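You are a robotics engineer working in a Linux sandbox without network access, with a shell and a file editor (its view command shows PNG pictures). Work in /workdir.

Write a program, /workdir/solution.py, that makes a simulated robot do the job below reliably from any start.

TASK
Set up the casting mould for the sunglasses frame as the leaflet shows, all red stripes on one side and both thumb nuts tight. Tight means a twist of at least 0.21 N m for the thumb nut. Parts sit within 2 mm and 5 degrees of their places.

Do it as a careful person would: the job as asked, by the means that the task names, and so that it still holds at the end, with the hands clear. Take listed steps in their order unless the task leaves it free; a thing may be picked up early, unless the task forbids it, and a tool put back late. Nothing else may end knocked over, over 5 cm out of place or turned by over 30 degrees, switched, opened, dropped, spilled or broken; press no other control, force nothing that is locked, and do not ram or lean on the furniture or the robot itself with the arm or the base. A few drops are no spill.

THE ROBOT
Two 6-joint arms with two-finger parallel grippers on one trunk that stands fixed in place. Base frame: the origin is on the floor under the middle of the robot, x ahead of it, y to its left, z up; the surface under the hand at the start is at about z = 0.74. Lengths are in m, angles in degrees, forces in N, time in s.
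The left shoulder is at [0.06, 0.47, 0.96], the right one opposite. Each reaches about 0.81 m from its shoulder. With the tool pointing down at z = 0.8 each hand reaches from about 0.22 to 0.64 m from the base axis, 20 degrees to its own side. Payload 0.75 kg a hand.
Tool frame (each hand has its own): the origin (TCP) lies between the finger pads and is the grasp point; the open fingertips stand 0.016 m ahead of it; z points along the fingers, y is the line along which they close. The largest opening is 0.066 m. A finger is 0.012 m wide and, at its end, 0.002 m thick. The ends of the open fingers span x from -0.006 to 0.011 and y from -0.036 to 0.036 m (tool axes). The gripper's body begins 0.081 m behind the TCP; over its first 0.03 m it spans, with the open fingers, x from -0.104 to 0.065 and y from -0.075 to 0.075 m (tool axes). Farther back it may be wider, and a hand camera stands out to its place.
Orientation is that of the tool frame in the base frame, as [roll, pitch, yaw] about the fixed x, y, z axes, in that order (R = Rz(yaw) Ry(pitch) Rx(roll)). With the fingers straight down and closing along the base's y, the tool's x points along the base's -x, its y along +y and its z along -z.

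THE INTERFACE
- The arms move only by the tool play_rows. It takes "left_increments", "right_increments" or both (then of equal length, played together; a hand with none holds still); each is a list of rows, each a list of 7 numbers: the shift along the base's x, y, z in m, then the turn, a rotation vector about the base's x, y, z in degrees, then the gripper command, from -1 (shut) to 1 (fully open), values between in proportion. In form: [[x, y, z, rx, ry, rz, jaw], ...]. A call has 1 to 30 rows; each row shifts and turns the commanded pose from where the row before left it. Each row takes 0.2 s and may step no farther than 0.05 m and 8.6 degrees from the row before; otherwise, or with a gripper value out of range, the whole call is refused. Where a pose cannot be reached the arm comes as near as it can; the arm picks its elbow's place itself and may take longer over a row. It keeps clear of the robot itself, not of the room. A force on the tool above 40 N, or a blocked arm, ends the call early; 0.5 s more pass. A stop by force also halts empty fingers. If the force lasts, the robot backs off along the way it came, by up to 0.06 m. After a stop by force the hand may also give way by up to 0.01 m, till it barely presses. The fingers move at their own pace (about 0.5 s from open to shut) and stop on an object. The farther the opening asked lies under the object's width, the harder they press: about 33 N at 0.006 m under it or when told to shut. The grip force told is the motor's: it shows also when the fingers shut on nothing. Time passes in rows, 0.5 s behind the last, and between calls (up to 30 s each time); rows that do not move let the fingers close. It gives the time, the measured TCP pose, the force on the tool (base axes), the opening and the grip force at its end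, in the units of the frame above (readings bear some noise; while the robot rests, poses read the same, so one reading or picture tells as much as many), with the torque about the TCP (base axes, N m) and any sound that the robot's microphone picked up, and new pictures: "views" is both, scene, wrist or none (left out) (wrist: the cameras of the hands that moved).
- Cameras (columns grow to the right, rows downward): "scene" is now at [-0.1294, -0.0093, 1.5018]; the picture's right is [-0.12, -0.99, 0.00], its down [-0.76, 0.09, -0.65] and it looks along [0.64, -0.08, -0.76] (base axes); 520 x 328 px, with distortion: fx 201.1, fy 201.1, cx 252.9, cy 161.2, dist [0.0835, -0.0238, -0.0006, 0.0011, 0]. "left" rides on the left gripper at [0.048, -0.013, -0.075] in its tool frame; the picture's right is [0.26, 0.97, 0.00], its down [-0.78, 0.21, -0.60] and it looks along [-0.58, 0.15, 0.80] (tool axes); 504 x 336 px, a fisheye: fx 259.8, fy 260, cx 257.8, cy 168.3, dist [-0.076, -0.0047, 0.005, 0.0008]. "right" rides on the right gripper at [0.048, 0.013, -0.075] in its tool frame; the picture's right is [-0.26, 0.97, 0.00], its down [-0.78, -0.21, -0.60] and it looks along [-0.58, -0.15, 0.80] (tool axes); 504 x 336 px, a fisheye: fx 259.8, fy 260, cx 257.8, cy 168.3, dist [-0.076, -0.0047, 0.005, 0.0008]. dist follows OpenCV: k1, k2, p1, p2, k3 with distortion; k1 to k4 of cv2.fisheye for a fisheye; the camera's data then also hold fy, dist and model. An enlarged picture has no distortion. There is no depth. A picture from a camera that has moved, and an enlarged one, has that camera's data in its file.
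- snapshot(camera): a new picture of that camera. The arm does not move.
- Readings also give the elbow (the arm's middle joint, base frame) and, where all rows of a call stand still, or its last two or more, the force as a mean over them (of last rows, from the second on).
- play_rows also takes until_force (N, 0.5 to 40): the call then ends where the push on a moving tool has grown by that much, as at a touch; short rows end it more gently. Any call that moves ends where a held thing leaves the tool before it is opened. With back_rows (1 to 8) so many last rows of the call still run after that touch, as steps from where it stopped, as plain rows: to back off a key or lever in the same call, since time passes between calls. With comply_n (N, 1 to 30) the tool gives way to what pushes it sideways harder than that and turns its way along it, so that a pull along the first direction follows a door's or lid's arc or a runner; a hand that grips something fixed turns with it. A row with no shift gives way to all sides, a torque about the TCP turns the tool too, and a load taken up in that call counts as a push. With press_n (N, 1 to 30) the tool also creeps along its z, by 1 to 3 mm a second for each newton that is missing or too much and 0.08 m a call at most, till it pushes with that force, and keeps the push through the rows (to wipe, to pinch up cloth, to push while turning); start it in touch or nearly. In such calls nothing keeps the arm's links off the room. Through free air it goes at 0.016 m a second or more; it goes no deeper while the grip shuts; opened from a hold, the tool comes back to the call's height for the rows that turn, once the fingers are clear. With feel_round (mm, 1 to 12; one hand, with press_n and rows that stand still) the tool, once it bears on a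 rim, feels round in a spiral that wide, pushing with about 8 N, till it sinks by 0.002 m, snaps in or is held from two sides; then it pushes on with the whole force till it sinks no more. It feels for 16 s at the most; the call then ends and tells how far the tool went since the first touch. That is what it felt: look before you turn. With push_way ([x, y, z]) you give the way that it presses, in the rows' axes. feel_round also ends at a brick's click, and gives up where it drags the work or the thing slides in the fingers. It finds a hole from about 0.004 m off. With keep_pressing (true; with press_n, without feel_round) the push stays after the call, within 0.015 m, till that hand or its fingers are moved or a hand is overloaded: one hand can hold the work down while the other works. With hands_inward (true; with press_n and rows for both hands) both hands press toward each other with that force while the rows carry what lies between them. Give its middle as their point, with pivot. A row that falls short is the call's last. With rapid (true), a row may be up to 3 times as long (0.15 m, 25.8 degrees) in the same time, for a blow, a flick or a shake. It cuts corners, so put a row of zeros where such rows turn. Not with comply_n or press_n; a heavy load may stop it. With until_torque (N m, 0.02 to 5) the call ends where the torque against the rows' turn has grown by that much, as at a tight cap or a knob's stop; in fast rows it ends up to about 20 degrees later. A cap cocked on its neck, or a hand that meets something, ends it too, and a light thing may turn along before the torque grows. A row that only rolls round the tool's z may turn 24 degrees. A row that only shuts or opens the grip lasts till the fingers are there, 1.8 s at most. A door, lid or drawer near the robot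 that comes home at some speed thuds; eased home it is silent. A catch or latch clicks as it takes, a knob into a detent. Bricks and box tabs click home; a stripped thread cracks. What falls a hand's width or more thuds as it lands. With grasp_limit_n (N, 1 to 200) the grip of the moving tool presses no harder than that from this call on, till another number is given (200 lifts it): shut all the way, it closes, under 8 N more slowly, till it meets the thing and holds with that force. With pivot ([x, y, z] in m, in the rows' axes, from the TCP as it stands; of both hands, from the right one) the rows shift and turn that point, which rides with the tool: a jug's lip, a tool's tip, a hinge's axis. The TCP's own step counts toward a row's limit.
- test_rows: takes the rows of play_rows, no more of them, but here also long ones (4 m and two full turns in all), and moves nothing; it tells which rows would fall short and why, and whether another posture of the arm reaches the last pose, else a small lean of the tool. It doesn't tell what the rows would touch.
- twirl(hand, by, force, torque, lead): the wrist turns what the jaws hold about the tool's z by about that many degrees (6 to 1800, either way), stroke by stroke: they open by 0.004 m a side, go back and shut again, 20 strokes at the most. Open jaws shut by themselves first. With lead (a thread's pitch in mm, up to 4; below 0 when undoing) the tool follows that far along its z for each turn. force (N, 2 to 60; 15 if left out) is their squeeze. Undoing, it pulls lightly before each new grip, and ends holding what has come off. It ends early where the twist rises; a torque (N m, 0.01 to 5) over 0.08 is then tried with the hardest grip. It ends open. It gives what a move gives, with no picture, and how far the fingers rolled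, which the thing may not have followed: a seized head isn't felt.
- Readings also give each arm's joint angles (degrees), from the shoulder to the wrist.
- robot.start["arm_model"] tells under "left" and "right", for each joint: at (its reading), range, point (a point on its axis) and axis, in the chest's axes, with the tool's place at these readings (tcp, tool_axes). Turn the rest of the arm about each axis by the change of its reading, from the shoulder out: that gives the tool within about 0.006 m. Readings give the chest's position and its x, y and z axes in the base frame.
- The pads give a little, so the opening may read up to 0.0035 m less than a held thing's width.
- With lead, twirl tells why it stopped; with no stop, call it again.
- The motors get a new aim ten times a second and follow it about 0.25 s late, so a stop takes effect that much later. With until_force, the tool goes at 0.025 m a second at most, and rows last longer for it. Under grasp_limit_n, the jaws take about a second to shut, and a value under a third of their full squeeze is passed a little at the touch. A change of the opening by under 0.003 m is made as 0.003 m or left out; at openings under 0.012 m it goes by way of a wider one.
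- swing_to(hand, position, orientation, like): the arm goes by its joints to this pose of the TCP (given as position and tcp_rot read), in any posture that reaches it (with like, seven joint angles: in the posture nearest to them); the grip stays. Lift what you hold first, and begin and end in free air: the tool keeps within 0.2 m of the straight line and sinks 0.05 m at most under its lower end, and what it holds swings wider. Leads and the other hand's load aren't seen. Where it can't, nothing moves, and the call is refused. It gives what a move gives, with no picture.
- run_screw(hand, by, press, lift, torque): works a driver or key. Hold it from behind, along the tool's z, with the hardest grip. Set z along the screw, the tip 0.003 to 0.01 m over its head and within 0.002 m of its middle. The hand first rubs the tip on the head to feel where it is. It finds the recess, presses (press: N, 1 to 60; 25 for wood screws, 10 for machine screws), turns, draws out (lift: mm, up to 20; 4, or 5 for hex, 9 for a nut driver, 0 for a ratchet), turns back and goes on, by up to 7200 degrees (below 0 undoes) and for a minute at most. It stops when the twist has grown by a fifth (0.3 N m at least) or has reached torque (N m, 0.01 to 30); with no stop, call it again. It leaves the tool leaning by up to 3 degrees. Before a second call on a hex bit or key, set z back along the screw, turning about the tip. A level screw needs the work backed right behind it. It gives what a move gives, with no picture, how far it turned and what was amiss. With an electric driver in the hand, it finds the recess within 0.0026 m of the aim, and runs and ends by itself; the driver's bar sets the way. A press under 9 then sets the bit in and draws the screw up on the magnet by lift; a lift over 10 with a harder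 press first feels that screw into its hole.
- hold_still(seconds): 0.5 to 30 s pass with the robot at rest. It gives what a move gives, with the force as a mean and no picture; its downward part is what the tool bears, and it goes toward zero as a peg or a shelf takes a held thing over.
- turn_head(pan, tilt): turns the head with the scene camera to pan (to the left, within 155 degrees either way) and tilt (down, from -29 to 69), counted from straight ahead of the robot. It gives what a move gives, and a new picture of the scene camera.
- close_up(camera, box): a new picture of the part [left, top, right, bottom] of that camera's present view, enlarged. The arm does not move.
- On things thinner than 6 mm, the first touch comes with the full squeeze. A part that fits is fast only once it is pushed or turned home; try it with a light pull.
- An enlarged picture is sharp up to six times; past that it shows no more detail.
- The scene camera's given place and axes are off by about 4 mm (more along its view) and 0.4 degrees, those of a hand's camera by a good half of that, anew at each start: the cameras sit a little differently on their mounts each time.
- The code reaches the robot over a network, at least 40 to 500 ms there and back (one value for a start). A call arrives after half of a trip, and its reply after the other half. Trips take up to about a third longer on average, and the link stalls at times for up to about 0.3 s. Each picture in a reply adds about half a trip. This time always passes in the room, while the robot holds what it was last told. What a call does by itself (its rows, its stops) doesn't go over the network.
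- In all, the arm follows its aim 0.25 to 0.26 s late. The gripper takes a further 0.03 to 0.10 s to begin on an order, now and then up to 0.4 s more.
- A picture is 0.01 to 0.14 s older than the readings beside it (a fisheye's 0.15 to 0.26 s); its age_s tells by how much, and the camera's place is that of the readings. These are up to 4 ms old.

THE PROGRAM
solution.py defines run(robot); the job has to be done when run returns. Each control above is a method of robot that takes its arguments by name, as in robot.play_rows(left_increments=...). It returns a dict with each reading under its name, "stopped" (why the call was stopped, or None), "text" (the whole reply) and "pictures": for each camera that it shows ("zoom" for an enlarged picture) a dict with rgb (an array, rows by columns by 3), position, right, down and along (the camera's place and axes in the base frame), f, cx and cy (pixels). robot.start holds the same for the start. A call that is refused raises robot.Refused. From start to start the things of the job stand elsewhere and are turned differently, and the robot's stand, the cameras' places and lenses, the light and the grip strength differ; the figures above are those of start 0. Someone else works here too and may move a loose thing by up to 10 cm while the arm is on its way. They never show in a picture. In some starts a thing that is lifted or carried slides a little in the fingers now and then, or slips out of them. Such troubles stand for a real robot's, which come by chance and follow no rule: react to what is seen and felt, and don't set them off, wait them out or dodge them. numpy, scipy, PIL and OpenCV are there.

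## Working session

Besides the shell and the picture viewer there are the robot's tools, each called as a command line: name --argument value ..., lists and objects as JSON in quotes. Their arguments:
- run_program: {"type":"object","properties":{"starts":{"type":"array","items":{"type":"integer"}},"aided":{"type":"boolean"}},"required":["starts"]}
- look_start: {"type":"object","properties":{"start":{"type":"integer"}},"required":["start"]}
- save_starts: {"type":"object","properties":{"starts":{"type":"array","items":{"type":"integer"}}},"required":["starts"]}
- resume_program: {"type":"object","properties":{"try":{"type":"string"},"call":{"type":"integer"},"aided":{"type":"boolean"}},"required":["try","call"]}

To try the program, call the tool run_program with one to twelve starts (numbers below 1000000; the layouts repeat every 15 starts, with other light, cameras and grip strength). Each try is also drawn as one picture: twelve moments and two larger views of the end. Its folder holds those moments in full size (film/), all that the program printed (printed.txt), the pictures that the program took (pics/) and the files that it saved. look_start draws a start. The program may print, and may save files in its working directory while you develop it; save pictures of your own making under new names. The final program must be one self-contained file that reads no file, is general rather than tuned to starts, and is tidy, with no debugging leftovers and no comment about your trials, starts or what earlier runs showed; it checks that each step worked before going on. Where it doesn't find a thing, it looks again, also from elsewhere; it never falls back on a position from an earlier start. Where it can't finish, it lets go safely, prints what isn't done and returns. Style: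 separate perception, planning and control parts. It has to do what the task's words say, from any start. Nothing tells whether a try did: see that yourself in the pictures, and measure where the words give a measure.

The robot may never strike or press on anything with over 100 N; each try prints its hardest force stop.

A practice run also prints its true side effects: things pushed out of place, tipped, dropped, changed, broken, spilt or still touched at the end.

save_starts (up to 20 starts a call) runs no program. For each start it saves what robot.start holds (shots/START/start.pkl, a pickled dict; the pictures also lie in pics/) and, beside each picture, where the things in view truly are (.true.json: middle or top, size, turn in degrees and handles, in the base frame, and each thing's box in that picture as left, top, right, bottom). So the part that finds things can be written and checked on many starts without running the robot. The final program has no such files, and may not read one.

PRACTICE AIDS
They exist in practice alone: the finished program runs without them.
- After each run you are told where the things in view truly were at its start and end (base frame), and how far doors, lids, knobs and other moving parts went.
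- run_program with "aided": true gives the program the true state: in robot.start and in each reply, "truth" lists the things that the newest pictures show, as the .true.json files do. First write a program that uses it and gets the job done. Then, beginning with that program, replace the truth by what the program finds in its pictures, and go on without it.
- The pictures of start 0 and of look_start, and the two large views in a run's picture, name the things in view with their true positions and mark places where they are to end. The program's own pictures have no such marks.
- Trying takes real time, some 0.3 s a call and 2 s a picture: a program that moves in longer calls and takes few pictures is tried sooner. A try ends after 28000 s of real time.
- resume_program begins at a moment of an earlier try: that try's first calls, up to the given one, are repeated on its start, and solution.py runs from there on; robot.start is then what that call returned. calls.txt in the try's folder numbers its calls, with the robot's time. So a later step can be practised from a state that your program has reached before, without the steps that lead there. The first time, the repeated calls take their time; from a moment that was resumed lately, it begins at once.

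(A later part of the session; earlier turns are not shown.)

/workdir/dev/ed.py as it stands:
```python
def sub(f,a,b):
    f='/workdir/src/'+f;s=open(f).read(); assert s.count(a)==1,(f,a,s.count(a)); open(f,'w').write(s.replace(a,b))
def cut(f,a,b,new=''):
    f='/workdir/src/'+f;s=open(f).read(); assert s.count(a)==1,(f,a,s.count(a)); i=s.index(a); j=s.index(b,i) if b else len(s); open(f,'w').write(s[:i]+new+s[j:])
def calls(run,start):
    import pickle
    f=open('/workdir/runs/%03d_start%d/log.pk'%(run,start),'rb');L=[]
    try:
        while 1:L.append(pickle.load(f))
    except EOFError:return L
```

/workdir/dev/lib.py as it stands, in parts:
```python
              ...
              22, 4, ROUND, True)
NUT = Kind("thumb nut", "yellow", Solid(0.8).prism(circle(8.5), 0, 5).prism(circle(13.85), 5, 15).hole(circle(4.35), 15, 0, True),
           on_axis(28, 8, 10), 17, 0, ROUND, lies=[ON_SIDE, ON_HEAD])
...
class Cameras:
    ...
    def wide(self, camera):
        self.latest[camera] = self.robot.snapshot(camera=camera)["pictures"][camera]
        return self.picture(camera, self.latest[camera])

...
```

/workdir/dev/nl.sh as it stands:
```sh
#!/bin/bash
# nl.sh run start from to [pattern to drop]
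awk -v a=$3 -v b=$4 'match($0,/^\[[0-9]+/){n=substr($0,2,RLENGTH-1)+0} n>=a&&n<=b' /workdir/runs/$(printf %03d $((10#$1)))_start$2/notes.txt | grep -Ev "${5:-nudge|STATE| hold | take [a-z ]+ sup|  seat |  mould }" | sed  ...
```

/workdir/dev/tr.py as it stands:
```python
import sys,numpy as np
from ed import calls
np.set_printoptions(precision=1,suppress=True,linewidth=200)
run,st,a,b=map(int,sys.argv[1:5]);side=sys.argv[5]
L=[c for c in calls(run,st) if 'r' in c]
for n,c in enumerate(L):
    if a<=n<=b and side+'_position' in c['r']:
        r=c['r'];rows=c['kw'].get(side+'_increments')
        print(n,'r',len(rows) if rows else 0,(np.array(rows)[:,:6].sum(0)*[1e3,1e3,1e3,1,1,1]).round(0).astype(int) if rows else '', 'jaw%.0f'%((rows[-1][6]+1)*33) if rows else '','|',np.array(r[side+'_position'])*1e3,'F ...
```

```bash
cd /workdir/dev; python3 tr.py 31 9 1786 1815 right | sed 's/  */ /g'; echo; python3 tr.py 31 4 1443 1472 right | sed 's/  */ /g'; grep -E "stroke| nut thumb" ../runs/031_start9/notes.txt | sed -E 's/^\[([0-9]+)\|[0-9|]+\] */\1 /; s/thumb nut//; s/([0-9]\.[0-9])[0-9]+/\1/g; s/ +/ /g' | paste - - | cut -c1-100
```

```text
1786 r 3 [ 1 -1 -3 0 0 0] jaw40 | [373.7 -85.9 805. ] F [-10 -12 2] Tz 0.02 w40.0 g0 j6 1.9 
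1787 r 3 [0 1 2 0 0 0] jaw40 | [374.3 -85.6 805.1] F [-1 -3 2] Tz -0.07 w40.0 g0 j6 2.0 
1788 r 4 [0 0 0 0 0 0] jaw0 | [375. -85.6 804.8] F [-3 -3 3] Tz 0.01 w25.3 g28 j6 2.0 
1790 r 2 [ 0 -1 0 0 0 -8] jaw0 | [375.1 -86. 804.7] F [1 1 5] Tz 0.31 w25.1 g28 j6 7.9 
1792 r 2 [ 2 1 14 1 -1 -7] jaw0 | [374.5 -86.9 804.9] F [11 13 -5] Tz 0.55 w25.2 g28 j6 14.7 
1794 r 2 [ 1 -1 0 0 0 -7] jaw0 | [373.9 -87.4 805. ] F [13 13 -5] Tz 0.54 w25.3 g28 j6 21.7 
1796 r 2 [ 0 -1 0 0 0 -7] jaw0 | [372.9 -87.8 804.8] F [ 3 5 -6] Tz 0.6 w25.4 g28 j6 28.6 
1798 r 2 [ 0 -1 0 0 0 -7] jaw0 | [372.7 -88. 804.8] F [ 4 4 -7] Tz 0.51 w25.5 g28 j6 36.2 
1800 r 2 [ 0 0 0 0 0 -7] jaw0 | [372.1 -88.1 804.9] F [-1 2 -8] Tz 0.25 w25.4 g28 j6 44.4 
1802 r 2 [ 0 -1 0 0 0 -7] jaw0 | [371.6 -87.8 804.9] F [ 4 8 -7] Tz 0.49 w25.2 g28 j6 50.6 
1804 r 2 [ 0 -1 0 0 0 -7] jaw0 | [370.8 -87. 804.7] F [ 3 8 -10] Tz 0.41 w25.1 g28 j6 58.5 
1806 r 2 [ 0 -1 0 0 0 -7] jaw0 | [369.4 -86.2 805.1] F [ 1 5 -10] Tz 0.35 w24.8 g28 j6 65.9 
1808 r 2 [ 0 0 0 0 0 -7] jaw0 | [368.7 -85.7 805. ] F [ 0 8 -10] Tz 0.09 w24.2 g27 j6 74.3 
1810 r 2 [ 0 0 0 0 0 -7] jaw0 | [368.9 -86.6 805. ] F [ 2 9 -10] Tz 0.11 w23.0 g27 j6 81.3 
1812 r 2 [-2 1 0 0 0 -7] jaw0 | [367. -85.5 806.3] F [-2 3 -5] Tz -0.02 w11.9 g28 j6 88.8 
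1814 r 1 [ -1 -5 -19 -1 1 -4] jaw0 | [367.5 -85. 806.2] F [-4 4 6] Tz -0.01 w10.7 g29 j6 92.1 

1443 r 6 [-1 0 -6 0 0 0] jaw40 | [ 389.7 -102.3 811.8] F [2 1 4] Tz 0.0 w39.5 g0 j6 36.4 
1444 r 3 [ 2 0 -2 0 0 0] jaw40 | [ 389.1 -103.2 808. ] F [-6 -8 3] Tz -0.04 w39.5 g0 j6 36.4 
1445 r 4 [0 0 0 0 0 0] jaw0 | [ 389.2 -102.9 807.8] F [ -9 -10 6] Tz 0.01 w26.1 g33 j6 36.3 
1447 r 2 [-2 -2 -1 -1 1 -7] jaw0 | [ 389.1 -103.1 807.3] F [-1 -1 1] Tz 0.09 w25.8 g33 j6 43.1 
1449 r 2 [ 2 4 16 1 -1 -7] jaw0 | [ 387.8 -103.3 807.1] F [13 14 -6] Tz 0.42 w26.1 g33 j6 49.6 
1451 r 2 [ 0 0 0 0 1 -7] jaw0 | [ 386.2 -103.1 807.3] F [ 3 4 -9] Tz 0.33 w26.0 g32 j6 57.4 
1453 r 2 [-1 -1 -2 0 1 -7] jaw0 | [ 385.1 -102.5 807.3] F [ 1 2 -5] Tz 0.39 w26.0 g33 j6 63.9 
1455 r 2 [ 0 0 2 0 0 -7] jaw0 | [ 384.3 -102.1 807.7] F [-3 0 -8] Tz 0.47 w26.0 g33 j6 70.9 
1457 r 2 [-1 -1 -2 0 1 -7] jaw0 | [ 382.5 -102. 808. ] F [-9 -6 -8] Tz 0.55 w26.1 g33 j6 77.9 
1459 r 2 [ 2 3 3 0 0 -7] jaw0 | [ 382.1 -101.5 808.5] F [-11 -9 -8] Tz 0.51 w26.2 g33 j6 85.1 
1461 r 2 [-1 0 0 0 1 -7] jaw0 | [ 381.6 -100.7 808.9] F [-4 -2 -7] Tz 0.28 w26.1 g33 j6 93.2 
1463 r 2 [ 0 0 0 0 1 -7] jaw0 | [382.2 -99.4 810.5] F [-13 -10 -8] Tz 0.33 w25.8 g33 j6 100.3 
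1465 r 2 [ -4 -3 -16 -1 2 -7] jaw0 | [383.7 -98.1 810. ] F [-10 -8 3] Tz 0.32 w25.2 g33 j6 107.6 
1467 r 2 [ 0 0 0 0 0 -7] jaw0 | [383.9 -97.6 809.7] F [-1 2 2] Tz 0.3 w24.1 g33 j6 115.0 
1469 r 2 [ 0 0 0 0 0 -7] jaw0 | [383.6 -97.6 809.4] F [-4 -2 1] Tz 0.16 w23.0 g33 j6 122.7 
1471 r 1 [ 2 -1 15 1 -1 -4] jaw0 | [383.6 -97.9 809. ] F [14 19 -6] Tz -0.02 w21.3 g34 j6 126.7 
871 stroke left 43 1.0	875 nut 6.9 [394.1 -42.2] sup 0.7 n 422
887 stroke left 43 1.0	891 nut 5.7 [393.8 -42.1] sup 0.6 n 422
903 stroke left 43 1.0	907 nut 4.8 [392.7 -41.3] sup 0.6 n 422
923 stroke left 43 1.0	928 nut 3.7 [392.0 -41.0] sup 0.6 n 422
940 stroke left 43 1.0	945 nut 2.6 [391.3 -40.9] sup 0.7 n 422
961 stroke left 43 1.0	966 nut 1.5 [390.2 -40.0] sup 0.7 n 422
978 stroke left 43 1.0	983 nut 0.6 [389.7 -40.1] sup 0.7 n 422
997 stroke left 13 1.0	1001 nut 0.0 [389.5 -39.4] sup 0.6 n 400
1025 stroke left 13 1.0	1029 stroke left 13 1.0
1041 stroke left 13 1.0	1045 nut 0.0 [380.0 -21.1] sup 0.6 n 408
1133 stroke left 13 1.0	1138 nut 0.0 [372.3 -0.8] sup 0.6 n 208
1295 stroke left 13 1.0	1306 stroke left 13 1.0
1310 nut 0.0 [395.2 -3.3 ] sup 0.6 n 408	1332 stroke left 13 1.0
1336 stroke left 13 1.0	1347 stroke left 13 1.0
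1351 nut 0.0 [385.8 16.4] sup 0.6 n 406	1513 stroke right 43 1.0
1517 nut 7.3 [370.3 31.4] sup 0.6 n 422	1530 stroke right 43 1.0
1534 nut 6.3 [368.0 30.9] sup 0.7 n 422	1549 stroke right 43 1.0
1553 nut 5.3 [367.7 31.0] sup 0.7 n 422	1567 stroke right 43 1.0
1571 nut 4.1 [366.1 30.8 ] sup 0.6 n 422	1584 stroke right 43 1.0
1588 nut 2.6 [366.1 30.7] sup 0.7 n 422	1599 stroke right 43 1.0
1603 nut 2.4 [364.0 29.3 ] sup 0.7 n 424	1614 stroke right 43 1.0
1618 nut 0.9 [362.9 29.4] sup 0.7 n 422	1630 stroke right 13 1.0
1634 nut 0.0 [361.7 28.6] sup 0.6 n 422	1654 stroke right 13 1.0
1658 nut 1.5 [374.3 37.1 ] sup 0.6 n 235	1669 stroke right 43 1.0
1675 stroke right 43 1.0	1679 stroke right 43 1.0
1690 stroke right 42 1.0	1694 nut 0.0 [365.7 13.2] sup 0.6 n 422
1704 stroke right 13 1.0	1708 nut 0.0 [365.7 13.1] sup 0.6 n 422
1777 stroke right 13 1.0	1781 nut 0.3 [366.9 4.5 ] sup 0.7 n 401
1847 stroke right 13 1.0	1851 nut 0.0 [376.7 -13.6] sup 0.6 n 391
1921 stroke right 13 1.0	1925 nut 0.0 [379.9 -21.2] sup 0.7 n 401
2011 stroke right 13 1.0	2015 nut 0.0 [381.8 -32.5 ] sup 0.6 n 389
2079 stroke right 13 1.0	2083 nut 1.0 [384.6 -43.0] sup 0.7 n 391
```

```bash
cd /workdir
grep -n "def posture" -A22 src/a_base.py; grep -n "class Thing" -A22 src/*.py | cut -d- -f2- | cut -c1-170; grep -n "stops\|snug" src/*.py | cut -c1-140
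```

```text
213:    def posture(self, goal, point, q, held):
214-        """Readings near q that bring a point of the tool to its goal with some joints held; the tool leans for it."""
215-        free = ~np.isin(np.arange(6), held)
216-        weights = np.r_[1 / MM, 1 / MM, free[SHOULDER] / MM, np.array([0.1, 0.1, 0.3]) / DEG]
217-        for _ in range(4):
218-            points, axes, tool = self.true_chain(q)
219-            jacobian = np.r_[np.cross(axes, apply(tool, point) - points).T, axes.T] * free
220-            miss = np.r_[apply(goal, point) - apply(tool, point), rotation_vector(goal[:3, :3] @ tool[:3, :3].T)]
221-            q = q + np.linalg.lstsq(jacobian * weights[:, None], miss * weights, rcond=1e-6)[0]
222-        return q
223-
224-    def leeway(self, q):
225-        """How far inside their limits the joints are."""
226-        return np.minimum(q - self.LOW, self.HIGH - q)
227-
228-    def reaches(self, pose):
229-        return self.leeway(self.joints_for(pose)).min(-1) > 0
230-
231-    def joints_at(self, picture):
232-        return self.backward(camera_frame(picture) @ inverse(self.given_mount))
src/c_parts.py:30:class Thing:
31-    """A body in the room.
32-
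33-    A part knows where it was first picked up, its step of the leaflet once it is in the mould, whether that is done,
34-    how often it was found sitting badly and, for a nut, whether it has met its seat and how often it stopped the hand.
35-    """
36-
37-    home, step, done, faults, snug, stops = None, None, False, 0, False, 0
38-
39-    def __init__(self, solid, pose, kind=None, colours=()):
40-        self.solid, self.pose, self.kind = solid, pose, kind
41-        self.colours = [kind.colour] + ["pale"] * (kind.colour == "grey") if kind else colours
42-
43-    @property
44-    def body(self):
45-        return self.solid, self.pose
46-
47-    @property
48-    def middle(self):
49-        return apply(self.pose, self.solid.middle)
50-
51-
52-ROUND = 24
src/c_parts.py:37:    home, step, done, faults, snug, stops = None, None, False, 0, False, 0
src/f_plan.py:203:    def stops():
src/f_plan.py:210:        moves = [first_move([start, stop], grips) for stop in stops()]
src/f_plan.py:214:    return move if move and move.cost < 3 else first_move(ends + stops(), grips)
src/f_plan.py:270:        stops = np.array([start, goal] + [q + [0, shoulder, elbow, 0, wrist, 0] for shoulder, elbow, wrist in backs
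src/f_plan.py:272:        stops[2:] = np.clip(stops[2:], self.model.LOW, self.model.HIGH)
src/f_plan.py:273:        lengths = np.abs(stops[:, None] - stops) @ [0.7, 0.7, 0.4, 0.25, 0.25, 0.15]
src/f_plan.py:283:                return stops[path[1:]]
src/f_plan.py:285:            if not all(map(is_free, np.linspace(*stops[list(leg[::-1])], int(lengths[leg] / 0.02) + 3))):
src/g_control.py:130:        """Pushes down with this force while the light joints lead the point through the goals, and stops pushing."""
src/j_job.py:126:                                     *((13, -3 * MM) if nut.snug else (44, 1.5 * MM)))
src/j_job.py:138:        nut.pose, nut.snug = raised(nut.pose, seat + height - nut.pose[2, 3]), nut.snug and height < 1.5 * MM
src/j_job.py:155:        if nut.snug:
src/j_job.py:157:            nut.stops += bool(hand.follow(path[1:-8], 1, False, until_torque=TIGHT + 0.01))
src/j_job.py:158:            self.report("turned", nut, "slow", nut.stops, hand.torque[2], hand.width)
src/j_job.py:160:            nut.snug, nut.done = hand.torque[2] > TIGHT / 2, nut.stops >= (1 if hand.torque[2] > TIGHT + 0.09 else 3)
src/j_job.py:162:            nut.snug = bool(hand.follow(path[1:], 1, False, until_torque=0.12))
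src/j_job.py:163:        self.report("turned", nut, nut.snug, hand.torque[2], hand.width, hand.q[5] / DEG)
```

```bash
cd /workdir; W=150 dev/nl.sh 31 4 462 525 "STATE|TRUTH|nudge" | cut -c1-150
```

```text
462 fit sight_mould mm [0.01 -0.11 0.19] deg [0.02 -0.78 -0.12] sup 0.70 n 2450
462 fit measure mm [0.1 -0.39 0.15] deg [-0.37 0.64 0.06] sup 0.70 n 358
462 seat nose core side 0.4 high 0.0..0.3 lean 0.7 sup 0.70 n 358 2
462 step 8 guide pin
462 plan guide pin right cost 0.83 w6 final True lean 15>15 q [51. 57. 50. 13. 62. 135.] end [420. 36. 758.]
465 fit pinch mm [-0.18 0.67 0.49] deg [0.13 0.12 0.6] sup 0.71 n 171
471 pinch [-1. -0.08 -0.19] [-0.08 -0. -0.1]
475 fit check_hold mm [0.71 0.04 -0.57] deg [0.43 0.02 0.11] sup 0.62 n 56
475 fit check_hold mm [0.94 0.1 -1.06] deg [0.39 -0.03 0.08] sup 0.62 n 61
475 fit check_hold mm [0.87 0.08 -0.92] deg [0.62 -0.05 0.01] sup 0.62 n 59
475 carry 8 guide pin
475 replan guide pin right cost 0.73 w6 final True lean 15>15 q [51. 57. 50. 12. 61. 135.] end [420. 36. 758.]
480 fit check_hold mm [0.18 0.08 -0.59] deg [-0.18 -0.16 -0.07] sup 0.75 n 62
480 fit check_hold mm [0.36 0.13 -1.] deg [-0.18 -0.2 -0.1] sup 0.76 n 64
480 fit sight_mould mm [0.15 -0.46 1.24] deg [0.17 -0.53 0.13] sup 0.72 n 1000
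484 near [-0.21 -0.01 2.46] [-0.72 0.59 0.1]
485 sink [-0.56 -0.52 9.54] [-0.92 0.68 0.13]
486 bear 0.7 3 [-1.8 -1.2 9.39] [-1.03 0.96 0.1]
487 bear 1.3 3 [-0.65 0.08 9.54] [-0.92 0.67 0.02]
488 bear 0.7 7 [-1.15 -1.25 9.49] [-1.13 0.95 -0.11]
488 TROUBLE the guide pin does not go into its place
488 carry 8 guide pin
491 replan guide pin right cost 1.26 w6 final True lean 15>15 q [52. 55. 54. 9. 57. 152.] end [420. 35. 758.]
496 fit check_hold mm [0.09 0.03 -0.2] deg [-0.15 0.61 -0.04] sup 0.81 n 62
496 fit check_hold mm [0.15 0.05 -0.33] deg [-0.18 0.61 -0.06] sup 0.81 n 64
496 fit sight_mould mm [-0.3 0.23 0.79] deg [0.1 -0.28 -0.] sup 0.72 n 1036
500 near [0.16 0.35 3.02] [0.23 -0.17 -0.15]
501 sink [0.01 0.21 9.86] [0.16 0.05 0.11]
502 bear 0.7 3 [-0.68 -1.05 10.] [-0.09 0.3 0.14]
503 bear 1.3 3 [0.08 0.46 9.66] [0.28 0.12 -0.06]
504 bear 0.7 7 [0.02 0.21 9.57] [0.17 0.05 0.01]
504 TROUBLE the guide pin does not go into its place
504 carry 8 guide pin
507 replan guide pin right cost 1.66 w6 final True lean 15>15 q [51. 58. 49. 12. 62. 135.] end [420. 35. 758.]
512 fit check_hold mm [0.04 0. -0.29] deg [0.02 -0.44 0.01] sup 0.80 n 66
512 fit check_hold mm [0.11 0.02 -0.45] deg [0.02 -0.47 0.01] sup 0.80 n 65
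512 fit sight_mould mm [0.18 -0.09 1.32] deg [0.2 -0.63 -0.03] sup 0.74 n 944
518 near [0.16 0.3 2.38] [-0.56 0.34 -0.16]
519 sink [-0.02 0.47 9.54] [-0.38 0.64 -0.17]
520 bear 0.7 3 [0.03 0.36 9.52] [-0.38 0.74 -0.14]
521 bear 1.3 3 [-0.76 -0.39 9.5] [-0.69 0.73 0.05]
522 bear 0.7 7 [-0.52 -0.08 9.41] [-0.67 0.73 -0.26]
522 TROUBLE the guide pin does not go into its place
522 carry 8 guide pin
525 replan guide pin None
525 aside guide pin right cost 0.77 w6 final True lean 15>15 q [-7. 28. 113. 0. 54. -10.] end [380. -512. 740.]
```

```bash
cd /workdir; cat dev/mt.py; ls runs/031_start4 | grep -E "dbg_0(480|496|587|60[0-9]|6[12][0-9]|63)"; W=150 dev/nl.sh 31 4 526 720 "STATE|nudge|fit" | cut -c1-150; python3 dev/mt.py 31 4 480:check_hold 480:sight_mould
```

```text
import sys,cv2,numpy as np,glob
# mt.py RUN START call:name ... -> v/a.png (first 504 px of each dbg picture, or all with +)
run,st=int(sys.argv[1]),sys.argv[2];ims=[]
for a in sys.argv[3:]:
    s=st
    if '/' in a: s,a=a.split('/')
    c,n=(a.rstrip('+').split(':')+[''])[:2]
    f=sorted(glob.glob('/workdir/runs/%03d_start%s/dbg_%04d_%s*.jpg'%(run,s,int(c),n)))[0];im=cv2.imread(f)
    for k in range(im.shape[1]//504 if a.endswith('+') else 1):
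        t=cv2.resize(im[:,504*k:504*k+504],(400,400),interpolation=cv2.INTER_AREA);cv2.putText(t,s+'/'+a,(5,15),0,.5,(0,255,255),1);ims.append(t)
n=min(len(ims),3)
while len(ims)%n: ims.append(ims[0]*0)
cv2.imwrite('/workdir/v/a.png',np.vstack([np.hstack(ims[i:i+n]) for i in range(0,len(ims),n)]))
dbg_0480_check_hold.jpg
dbg_0480_sight_mould.jpg
dbg_0496_check_hold.jpg
dbg_0496_sight_mould.jpg
dbg_0587_check_hold.jpg
dbg_0587_sight_mould.jpg
dbg_0603_check_hold.jpg
dbg_0603_sight_mould.jpg
dbg_0617_check_hold.jpg
dbg_0617_sight_mould.jpg
dbg_0629_measure.jpg
dbg_0629_sight_mould.jpg
dbg_0633_measure.jpg
dbg_0633_sight_mould.jpg
dbg_0635_measure.jpg
dbg_0635_sight_mould.jpg
dbg_0637_measure.jpg
dbg_0637_sight_mould.jpg
dbg_0639_measure.jpg
dbg_0639_sight_mould.jpg
536 step 8 guide pin
536 plan guide pin right cost 1.01 w6 final True lean 20>20 q [50. 56. 54. 17. 56. -49.] end [420. 35. 758.]
545 pinch [-1.24 0.01 -0.05] [-0.11 0.5 -0.15]
549 carry 8 guide pin
549 replan guide pin right cost 0.89 w6 final True lean 20>20 q [50. 55. 55. 16. 55. -48.] end [420. 35. 758.]
556 near [0.11 -0. 2.79] [-0.44 0.21 0.02]
557 sink [1.19 0.52 9.18] [-0.24 0.13 0.1]
558 bear 0.7 3 [0.62 0.03 9.05] [-0.35 0.5 -0.17]
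559 bear 1.3 3 [0.59 -0.03 8.94] [-0.26 0.51 0.03]
560 bear 0.7 7 [-1.3 -2.04 3.01] [-1.09 0.94 0.18]
561 sink [-0.53 -1.48 -1.08] [-1.19 0.94 0.19]
562 home [-0.05 -0.63 -1.3] [-0.99 1.04 0.13]
568 seat guide pin side 0.1 high 0.3..0.3 lean 0.2 sup 0.76 n 118 2
568 TRUTH core pi [396 -80 760] guide p [418 37 769] core pi [397 -10 760]
568 step 9 guide pin
568 plan guide pin right cost 0.60 w6 final True lean 0>0 q [47. 36. 91. 2. 54. -135.] end [375. -127. 758.]
577 pinch [-0.92 0.14 0.63] [-0.13 0.25 0.33]
581 carry 9 guide pin
581 replan guide pin right cost 0.60 w6 final True lean 1>1 q [47. 36. 91. 2. 54. -134.] end [375. -127. 758.]
591 near [-0.06 0.3 2.73] [-0.36 0.51 -0.11]
592 sink [-0.75 -0.77 10.22] [-0.66 0.7 -0.1]
593 bear 0.7 3 [-1.34 -1.36 10.3] [-0.77 0.89 -0.1]
594 bear 1.3 3 [-1.33 -1.31 10.31] [-0.87 0.89 -0.11]
595 bear 0.7 7 [-1.7 -1.44 10.1] [-1.09 1.08 -0.01]
595 TROUBLE the guide pin does not go into its place
595 carry 9 guide pin
598 replan guide pin right cost 0.60 w6 final True lean 1>1 q [47. 37. 89. 2. 55. -60.] end [376. -128. 758.]
605 near [0.06 0.26 3.32] [-0.1 -0.03 -0.35]
606 sink [0.47 0.61 10.13] [-0.06 -0.12 -0.34]
607 bear 0.7 3 [0.14 -0.01 10.13] [-0.24 0.05 0.16]
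608 bear 1.3 3 [-0.09 -0.13 9.8] [-0.2 0.27 0.15]
609 bear 0.7 7 [-0.45 -0.63 9.8] [-0.36 0.43 0.15]
609 TROUBLE the guide pin does not go into its place
609 carry 9 guide pin
612 replan guide pin right cost 0.60 w6 final True lean 1>1 q [46. 36. 91. 3. 54. 89.] end [376. -127. 758.]
619 near [-0.29 -0.26 3.98] [-0.09 0.06 -0.25]
620 sink [0.16 0.05 7.99] [-0.16 0. 0.07]
621 bear 0.7 3 [0.22 0.01 6.58] [-0.23 0.07 0.08]
622 sink [0.04 -0.05 0.87] [-0.36 0.22 0.01]
623 home [0.04 -0.09 0.85] [-0.23 0.37 0.01]
629 seat guide pin side 0.5 high 1.1..1.1 lean 0.1 sup 0.72 n 121 2
629 TRUTH guide p [374 -126 769] core pi [396 -80 760] core pi [397 -10 760]
629 step 10 cover plate
633 seat guide pin side 0.2 high 0.4..0.5 lean 0.6 sup 0.76 n 119 2
633 TRUTH guide p [374 -126 769] core pi [396 -80 760] guide p [418 37 769] core pi [397 -10 760]
635 seat nose core side 0.6 high 0.1..0.5 lean 1.0 sup 0.75 n 268 2
635 TRUTH blue le [397 -10 769] yellow [395 -79 769] nose co [387 -45 769] core pi [396 -80 760] core pi [397 -10 760]
637 seat hinge insert side 0.4 high 2.7..2.9 lean 0.7 sup 0.68 n 192 2
637 TRUTH hinge i [405 -113 770] hinge i [409 23 769]
639 seat yellow lens core side 0.4 high -0.3..0.8 lean 1.2 sup 0.76 n 581 2
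639 TRUTH blue le [397 -10 769] yellow [395 -79 769] nose co [387 -45 769] core pi [396 -80 760] core pi [397 -10 760]
642 seat hinge insert side 0.5 high 1.1..1.3 lean 0.9 sup 0.64 n 375 4
642 TRUTH hinge i [405 -113 770] hinge i [409 23 769]
647 seat guide pin side 0.5 high -0.6..-0.5 lean 0.9 sup 0.72 n 102 2
647 TRUTH guide p [374 -126 769] core pi [396 -80 760] guide p [418 37 769] core pi [397 -10 760]
649 seat hinge insert side 0.5 high 0.0..0.2 lean 1.1 sup 0.75 n 183 2
649 TRUTH hinge i [405 -113 770] hinge i [409 23 769]
651 seat blue lens core side 0.6 high -0.3..0.5 lean 0.8 sup 0.69 n 581 2
651 TRUTH blue le [397 -10 769] yellow [395 -79 769] nose co [387 -45 769] core pi [396 -80 760] core pi [397 -10 760]
651 plan cover plate left cost 0.76 w60 final True lean 15>15 q [-54. 58. 50. -9. 62. -138.] end [398. -46. 768.]
659 pinch [-1.32 0.01 0.16] [0.09 0.16 -0.28]
663 carry 10 cover plate
663 replan cover plate left cost 0.70 w60 final True lean 15>15 q [-54. 58. 51. -9. 62. -137.] end [397. -45. 768.]
671 near [0.23 -0.03 1.31] [-0.5 -0.36 -0.05]
672 sink [-0.42 0.25 38.15] [-0.19 -0.18 0.]
673 sink [-0.33 1.24 30.41] [0.02 -0.19 0.12]
674 sink [1.06 -0.79 26.45] [-0.19 -0.38 0.08]
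675 sink [0.58 -0.57 23.67] [-0.28 -0.38 0.1]
676 sink [0.59 -0.66 20.83] [-0.47 -0.19 0.06]
677 sink [0.5 -0.23 20.01] [-0.38 -0.19 -0.04]
678 bear 0.7 3 [0.07 -0.06 17.05] [-0.07 -0.1 0.03]
679 sink [-0.67 0.82 10.11] [0.14 0.08 0.1]
680 sink [0.65 -0.48 8.04] [-0.07 -0.21 0.08]
681 bear 0.7 3 [-0.43 -0.03 4.61] [0.14 0.08 0.12]
682 sink [0.58 -0.47 3.65] [-0.06 -0.11 0.07]
683 bear 0.7 3 [0.27 -0.42 1.21] [0.14 -0.02 0.25]
684 home [0.32 0.48 -0.66] [0.05 0.26 0.08]
690 seat cover plate side 0.8 high 0.1..1.3 lean 0.5 sup 0.77 n 3214 2
690 TRUTH cavity [397 -45 761] cover p [397 -45 774]
690 step 11 clamp bar
690 plan clamp bar left cost 0.75 w18 final True lean 20>20 q [-53. 53. 58. -14. 55. -133.] end [398. -46. 780.]
702 pinch [1.32 0.05 1.49] [-0.1 -0.69 0.1]
706 carry 11 clamp bar
706 replan clamp bar left cost 0.65 w18 final True lean 20>20 q [-53. 53. 59. -14. 54. -133.] end [398. -46. 780.]
716 near [0.13 -0.36 3.2] [-0.42 -0.52 0.04]
717 sink [-0.56 -0.14 25.49] [-0.3 -0.07 -0.21]
718 sink [-0.3 -0.43 20.14] [-0.49 -0.07 -0.09]
719 sink [-0.03 -1.59 16.14] [-0.49 -0.26 -0.11]
720 sink [-0.32 -0.57 10.79] [-0.28 -0.08 0.03]
```

```bash
cd /workdir; python3 - <<'E'
import cv2,numpy as np
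ims=[]
for n in ('0480_check_hold','0587_check_hold','0603_check_hold','0617_check_hold'):
    ims.append(cv2.imread('runs/031_start4/dbg_%s.jpg'%n)[:,:504])
cv2.imwrite('v/a.png',np.vstack([np.hstack(ims[:2]),np.hstack(ims[2:])]))
E
W=150 dev/nl.sh 31 4 577 620 "STATE|nudge|plan" | grep fit; cat dev/ins.py; python3 dev/ins.py "guide" 31; python3 dev/ins.py "guide" 30
```

```text
581 fit check_hold mm [0.03 0.07 0.2] deg [0.61 -0.19 -0.01] sup 0.56 n 65
581 fit check_hold mm [-0.01 0.06 0.28] deg [0.61 -0.15 -0.01] sup 0.57 n 63
581 fit check_hold mm [-0. 0.07 0.26] deg [0.74 -0.16 -0.01] sup 0.57 n 63
587 fit check_hold mm [-0.03 0. 0.03] deg [-0.27 -0.02 -0.] sup 0.63 n 64
587 fit check_hold mm [-0.04 0. 0.06] deg [-0.28 -0.01 -0.] sup 0.64 n 63
587 fit sight_mould mm [0.09 -0.54 0.07] deg [0.3 -0.22 -0.06] sup 0.72 n 2470
603 fit check_hold mm [0.03 0.01 -0.16] deg [-0.22 -0.24 -0.] sup 0.76 n 64
603 fit check_hold mm [0.08 0.02 -0.27] deg [-0.22 -0.29 -0.01] sup 0.76 n 65
603 fit sight_mould mm [0.01 0.92 0.43] deg [0.37 -0.44 0.01] sup 0.73 n 1227
617 fit check_hold mm [-0.04 -0. 0.06] deg [-0.12 0.02 -0.] sup 0.61 n 63
617 fit check_hold mm [-0.06 -0.01 0.11] deg [-0.11 0.03 0.] sup 0.61 n 62
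617 fit sight_mould mm [0.75 -0.56 -0.39] deg [0.44 -0.43 0.37] sup 0.71 n 1239
import re,sys,numpy as np,glob
# statistics of insertions: errors in radial/tangential frame
np.set_printoptions(precision=1,suppress=True,linewidth=200)
rows=[]
for run in sys.argv[2:]:
  for d in sorted(glob.glob('/workdir/runs/%03d_start*'%int(run))):
    cur=None
    for l in open(d+'/notes.txt'):
        m=re.search(r'\[(\d+).*\] +replan (.*?) (left|right) cost.*? w(\d+) final True lean \d+>(\d+) q \[(.*?)\]',l)
        if m: cur=dict(st=d.split('start')[1],n=int(m.group(1)),name=m.group(2),side=m.group(3),w=int(m.group(4)),lean=int(m.group(5)),q=np.array(m.group(6).split(),float),ev=[]);rows.append(cur);continue
        m=re.search(r'\] +(near|sink|bear|home|centre|peck) .*?\[(.*?)\]',l)
        if m and cur:
            e=np.array(m.group(2).split(),float);a=np.radians(cur['q'][0]);cur['ev'].append((m.group(1),np.array([e[0]*np.cos(a)+e[1]*np.sin(a),-e[0]*np.sin(a)+e[1]*np.cos(a),e[2]])))
        if cur and 'TROUBLE' in l: cur['bad']=l.split('TROUBLE')[1].strip()[-22:];cur=None
        if cur and re.search(r'\] +step',l): cur=None
for r in rows:
    if re.search(sys.argv[1],r['name']) and r['ev']:
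        ev=r['ev'];near=ev[0][1];s=ev[1][1];h=[e for k,e in ev if k=='home'];nb=sum(k=='bear' for k,e in ev)
        print('%2s %4d %s %s w%d l%2d q2 %2.0f near %s sink %s bears %d home %s %s'%(r['st'],r['n'],r['name'][:5],r['side'][0],r['w'],r['lean'],r['q'][2],near[:2],s,nb,h[0] if h else '',r.get('bad','')))
ENT=dict(core=8,guid=10,hing=5,rise=7,funn=7,nose=10,blue=16,yell=16,cavi=56,cove=42,clam=30,wash=22,thum=8+7.5*0)
if sys.argv[1]=='LEVELS':
  import collections
  D=collections.defaultdict(list)
  for r in rows:
    if not r['ev']: continue
    e=ENT[r['name'][:4]];seq=[]
    for k,v in r['ev'][1:]:
        if k not in('sink','bear'): break
        seq.append('%s%.1f'%('' if k=='bear' else '/',e-v[2]))
        if e-v[2]>2.2: break
    if len(seq)>1: D[r['name'][:4]].append(' '.join(seq))
    else: D[r['name'][:4]].append('ok')
  for k,v in D.items(): print(k,v.count('ok'),'ok |',' | '.join(x for x in v if x!='ok'))
 0  558 guide r w6 l15 q2 48 near [ 0.  -0.2] sink [ 0.4 -0.1  6.2] bears 0 home [ 0.8 -0.1 -0.6] 
 0  595 guide r w6 l 2 q2 89 near [-0.8  0.3] sink [-0.3  0.4  7.7] bears 0 home [-0.   0.   0.5] 
12  603 guide r w6 l11 q2 56 near [-1.7 -0.2] sink [-1.1  0.4  9.5] bears 3 home   not go into its place
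12  622 guide r w6 l11 q2 56 near [ 0.2 -0.1] sink [ 1.6 -0.3  9. ] bears 3 home   not go into its place
12  638 guide r w6 l13 q2 62 near [-0.2 -0.2] sink [-2.5  0.6  9.7] bears 3 home   not go into its place
12  679 guide r w6 l14 q2 58 near [ 0.  -0.1] sink [-0.7  0.8  8.1] bears 1 home [-0.   0.5 -0.1] 
12  713 guide r w6 l 0 q2 95 near [0.1 0.4] sink [-0.6  0.5  9.1] bears 1 home [-1.   0.  -0.3] 
 4  475 guide r w6 l15 q2 50 near [-0.1  0.2] sink [-0.8  0.1  9.5] bears 3 home   not go into its place
 4  491 guide r w6 l15 q2 54 near [0.4 0.1] sink [0.2 0.1 9.9] bears 3 home   not go into its place
 4  507 guide r w6 l15 q2 49 near [0.3 0.1] sink [0.4 0.3 9.5] bears 3 home   not go into its place
 4  549 guide r w6 l20 q2 55 near [ 0.1 -0.1] sink [ 1.2 -0.6  9.2] bears 3 home [-0.5 -0.4 -1.3] 
 4  581 guide r w6 l 1 q2 91 near [0.2 0.2] sink [-1.1  0.  10.2] bears 3 home   not go into its place
 4  598 guide r w6 l 1 q2 89 near [0.2 0.1] sink [ 0.8  0.1 10.1] bears 3 home   not go into its place
 4  612 guide r w6 l 1 q2 91 near [-0.4  0. ] sink [ 0.1 -0.1  8. ] bears 1 home [-0.  -0.1  0.8] 
 5  545 guide r w6 l21 q2 59 near [-0.1  0.2] sink [ 0.5 -0.2  9.8] bears 1 home [-0.4 -0.1 -0.2] 
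 5  580 guide r w6 l 0 q2 88 near [0.3 0.1] sink [ 0.6 -0.8 10.1] bears 3 home   not go into its place
 5  594 guide r w6 l 0 q2 89 near [0.5 1. ] sink [1.2 0.6 9.7] bears 3 home [ 0.2  0.  -0.3] 
 7  509 guide r w6 l20 q2 55 near [ 0.3 -0.2] sink [-0.5 -0.2  5.4] bears 0 home [ 0.9 -0.  -0.8] 
 7  543 guide r w6 l 5 q2 84 near [ 0.1 -0.2] sink [-0.9 -0.1  6.7] bears 0 home [-0.5 -0.1 -0.3] 
 9  534 guide r w6 l15 q2 49 near [-0.3 -0. ] sink [1.4 0.3 8.7] bears 1 home [ 1.8 -0.6 -0.5] 
 9  573 guide r w6 l 0 q2 90 near [-0.9 -0.3] sink [0.6 0.4 8. ] bears 1 home [0.4 0.3 1.1] 
10  547 guide r w6 l11 q2 61 near [-0.2 -0.2] sink [ 0.2 -1.1  9.1] bears 1 home [-0.8 -0.2 -0.1] 
10  581 guide r w6 l 0 q2 99 near [-0.2 -0.1] sink [-2.   0.3  6.5] bears 0 home [-0.9  0.6 -0.7] 
13  934 guide r w6 l17 q2 48 near [-0.2  0.1] sink [ 1.3 -0.1  8.8] bears 2 home [-0.3 -0.3 -1.4] 
13  970 guide r w6 l15 q2 73 near [0.  0.3] sink [0.5 0.3 9.6] bears 3 home [-0.1  0.3 -0.4] 
16  510 guide r w6 l10 q2 59 near [-1.3  0.3] sink [-1.7 -0.5  8.9] bears 1 home [ 0.  -0.1  0.9] 
16  547 guide r w6 l 0 q2 99 near [-0.2 -1.1] sink [ 0.6 -0.9  9. ] bears 3 home   not go into its place
16  568 guide r w6 l 0 q2 100 near [-0.2 -0.2] sink [-0.3 -0.3  6.8] bears 0 home [-0.7 -0.  -0.9] 
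18  472 guide r w6 l30 q2 54 near [ 0.2 -0. ] sink [-0.  -0.5  8.2] bears 1 home [ 0.5 -0.6 -0.1] 
18  521 guide r w6 l15 q2 58 near [-0.1  0.2] sink [-1.1  0.6  6.1] bears 0 home [-0.5  0.2  0.2] 
 2  449 guide r w6 l20 q2 54 near [-0.2  0.3] sink [-0.5  0.   9.9] bears 1 home [ 0.9 -0.3 -0.1] 
 2  486 guide r w6 l10 q2 79 near [0.1 0.2] sink [ 2.1  0.3 11. ] bears 2 home [-0.1 -0.3  1.1] 
 9  607 guide r w6 l15 q2 55 near [-0.3  0.2] sink [ 1.5 -0.4  9.2] bears 1 home [ 0.1 -0.3 -0.3] 
 9  639 guide r w6 l 5 q2 84 near [-0.1 -0.1] sink [-0.3 -0.1  9.1] bears 1 home [-0.3  0.1  0.1] 
```

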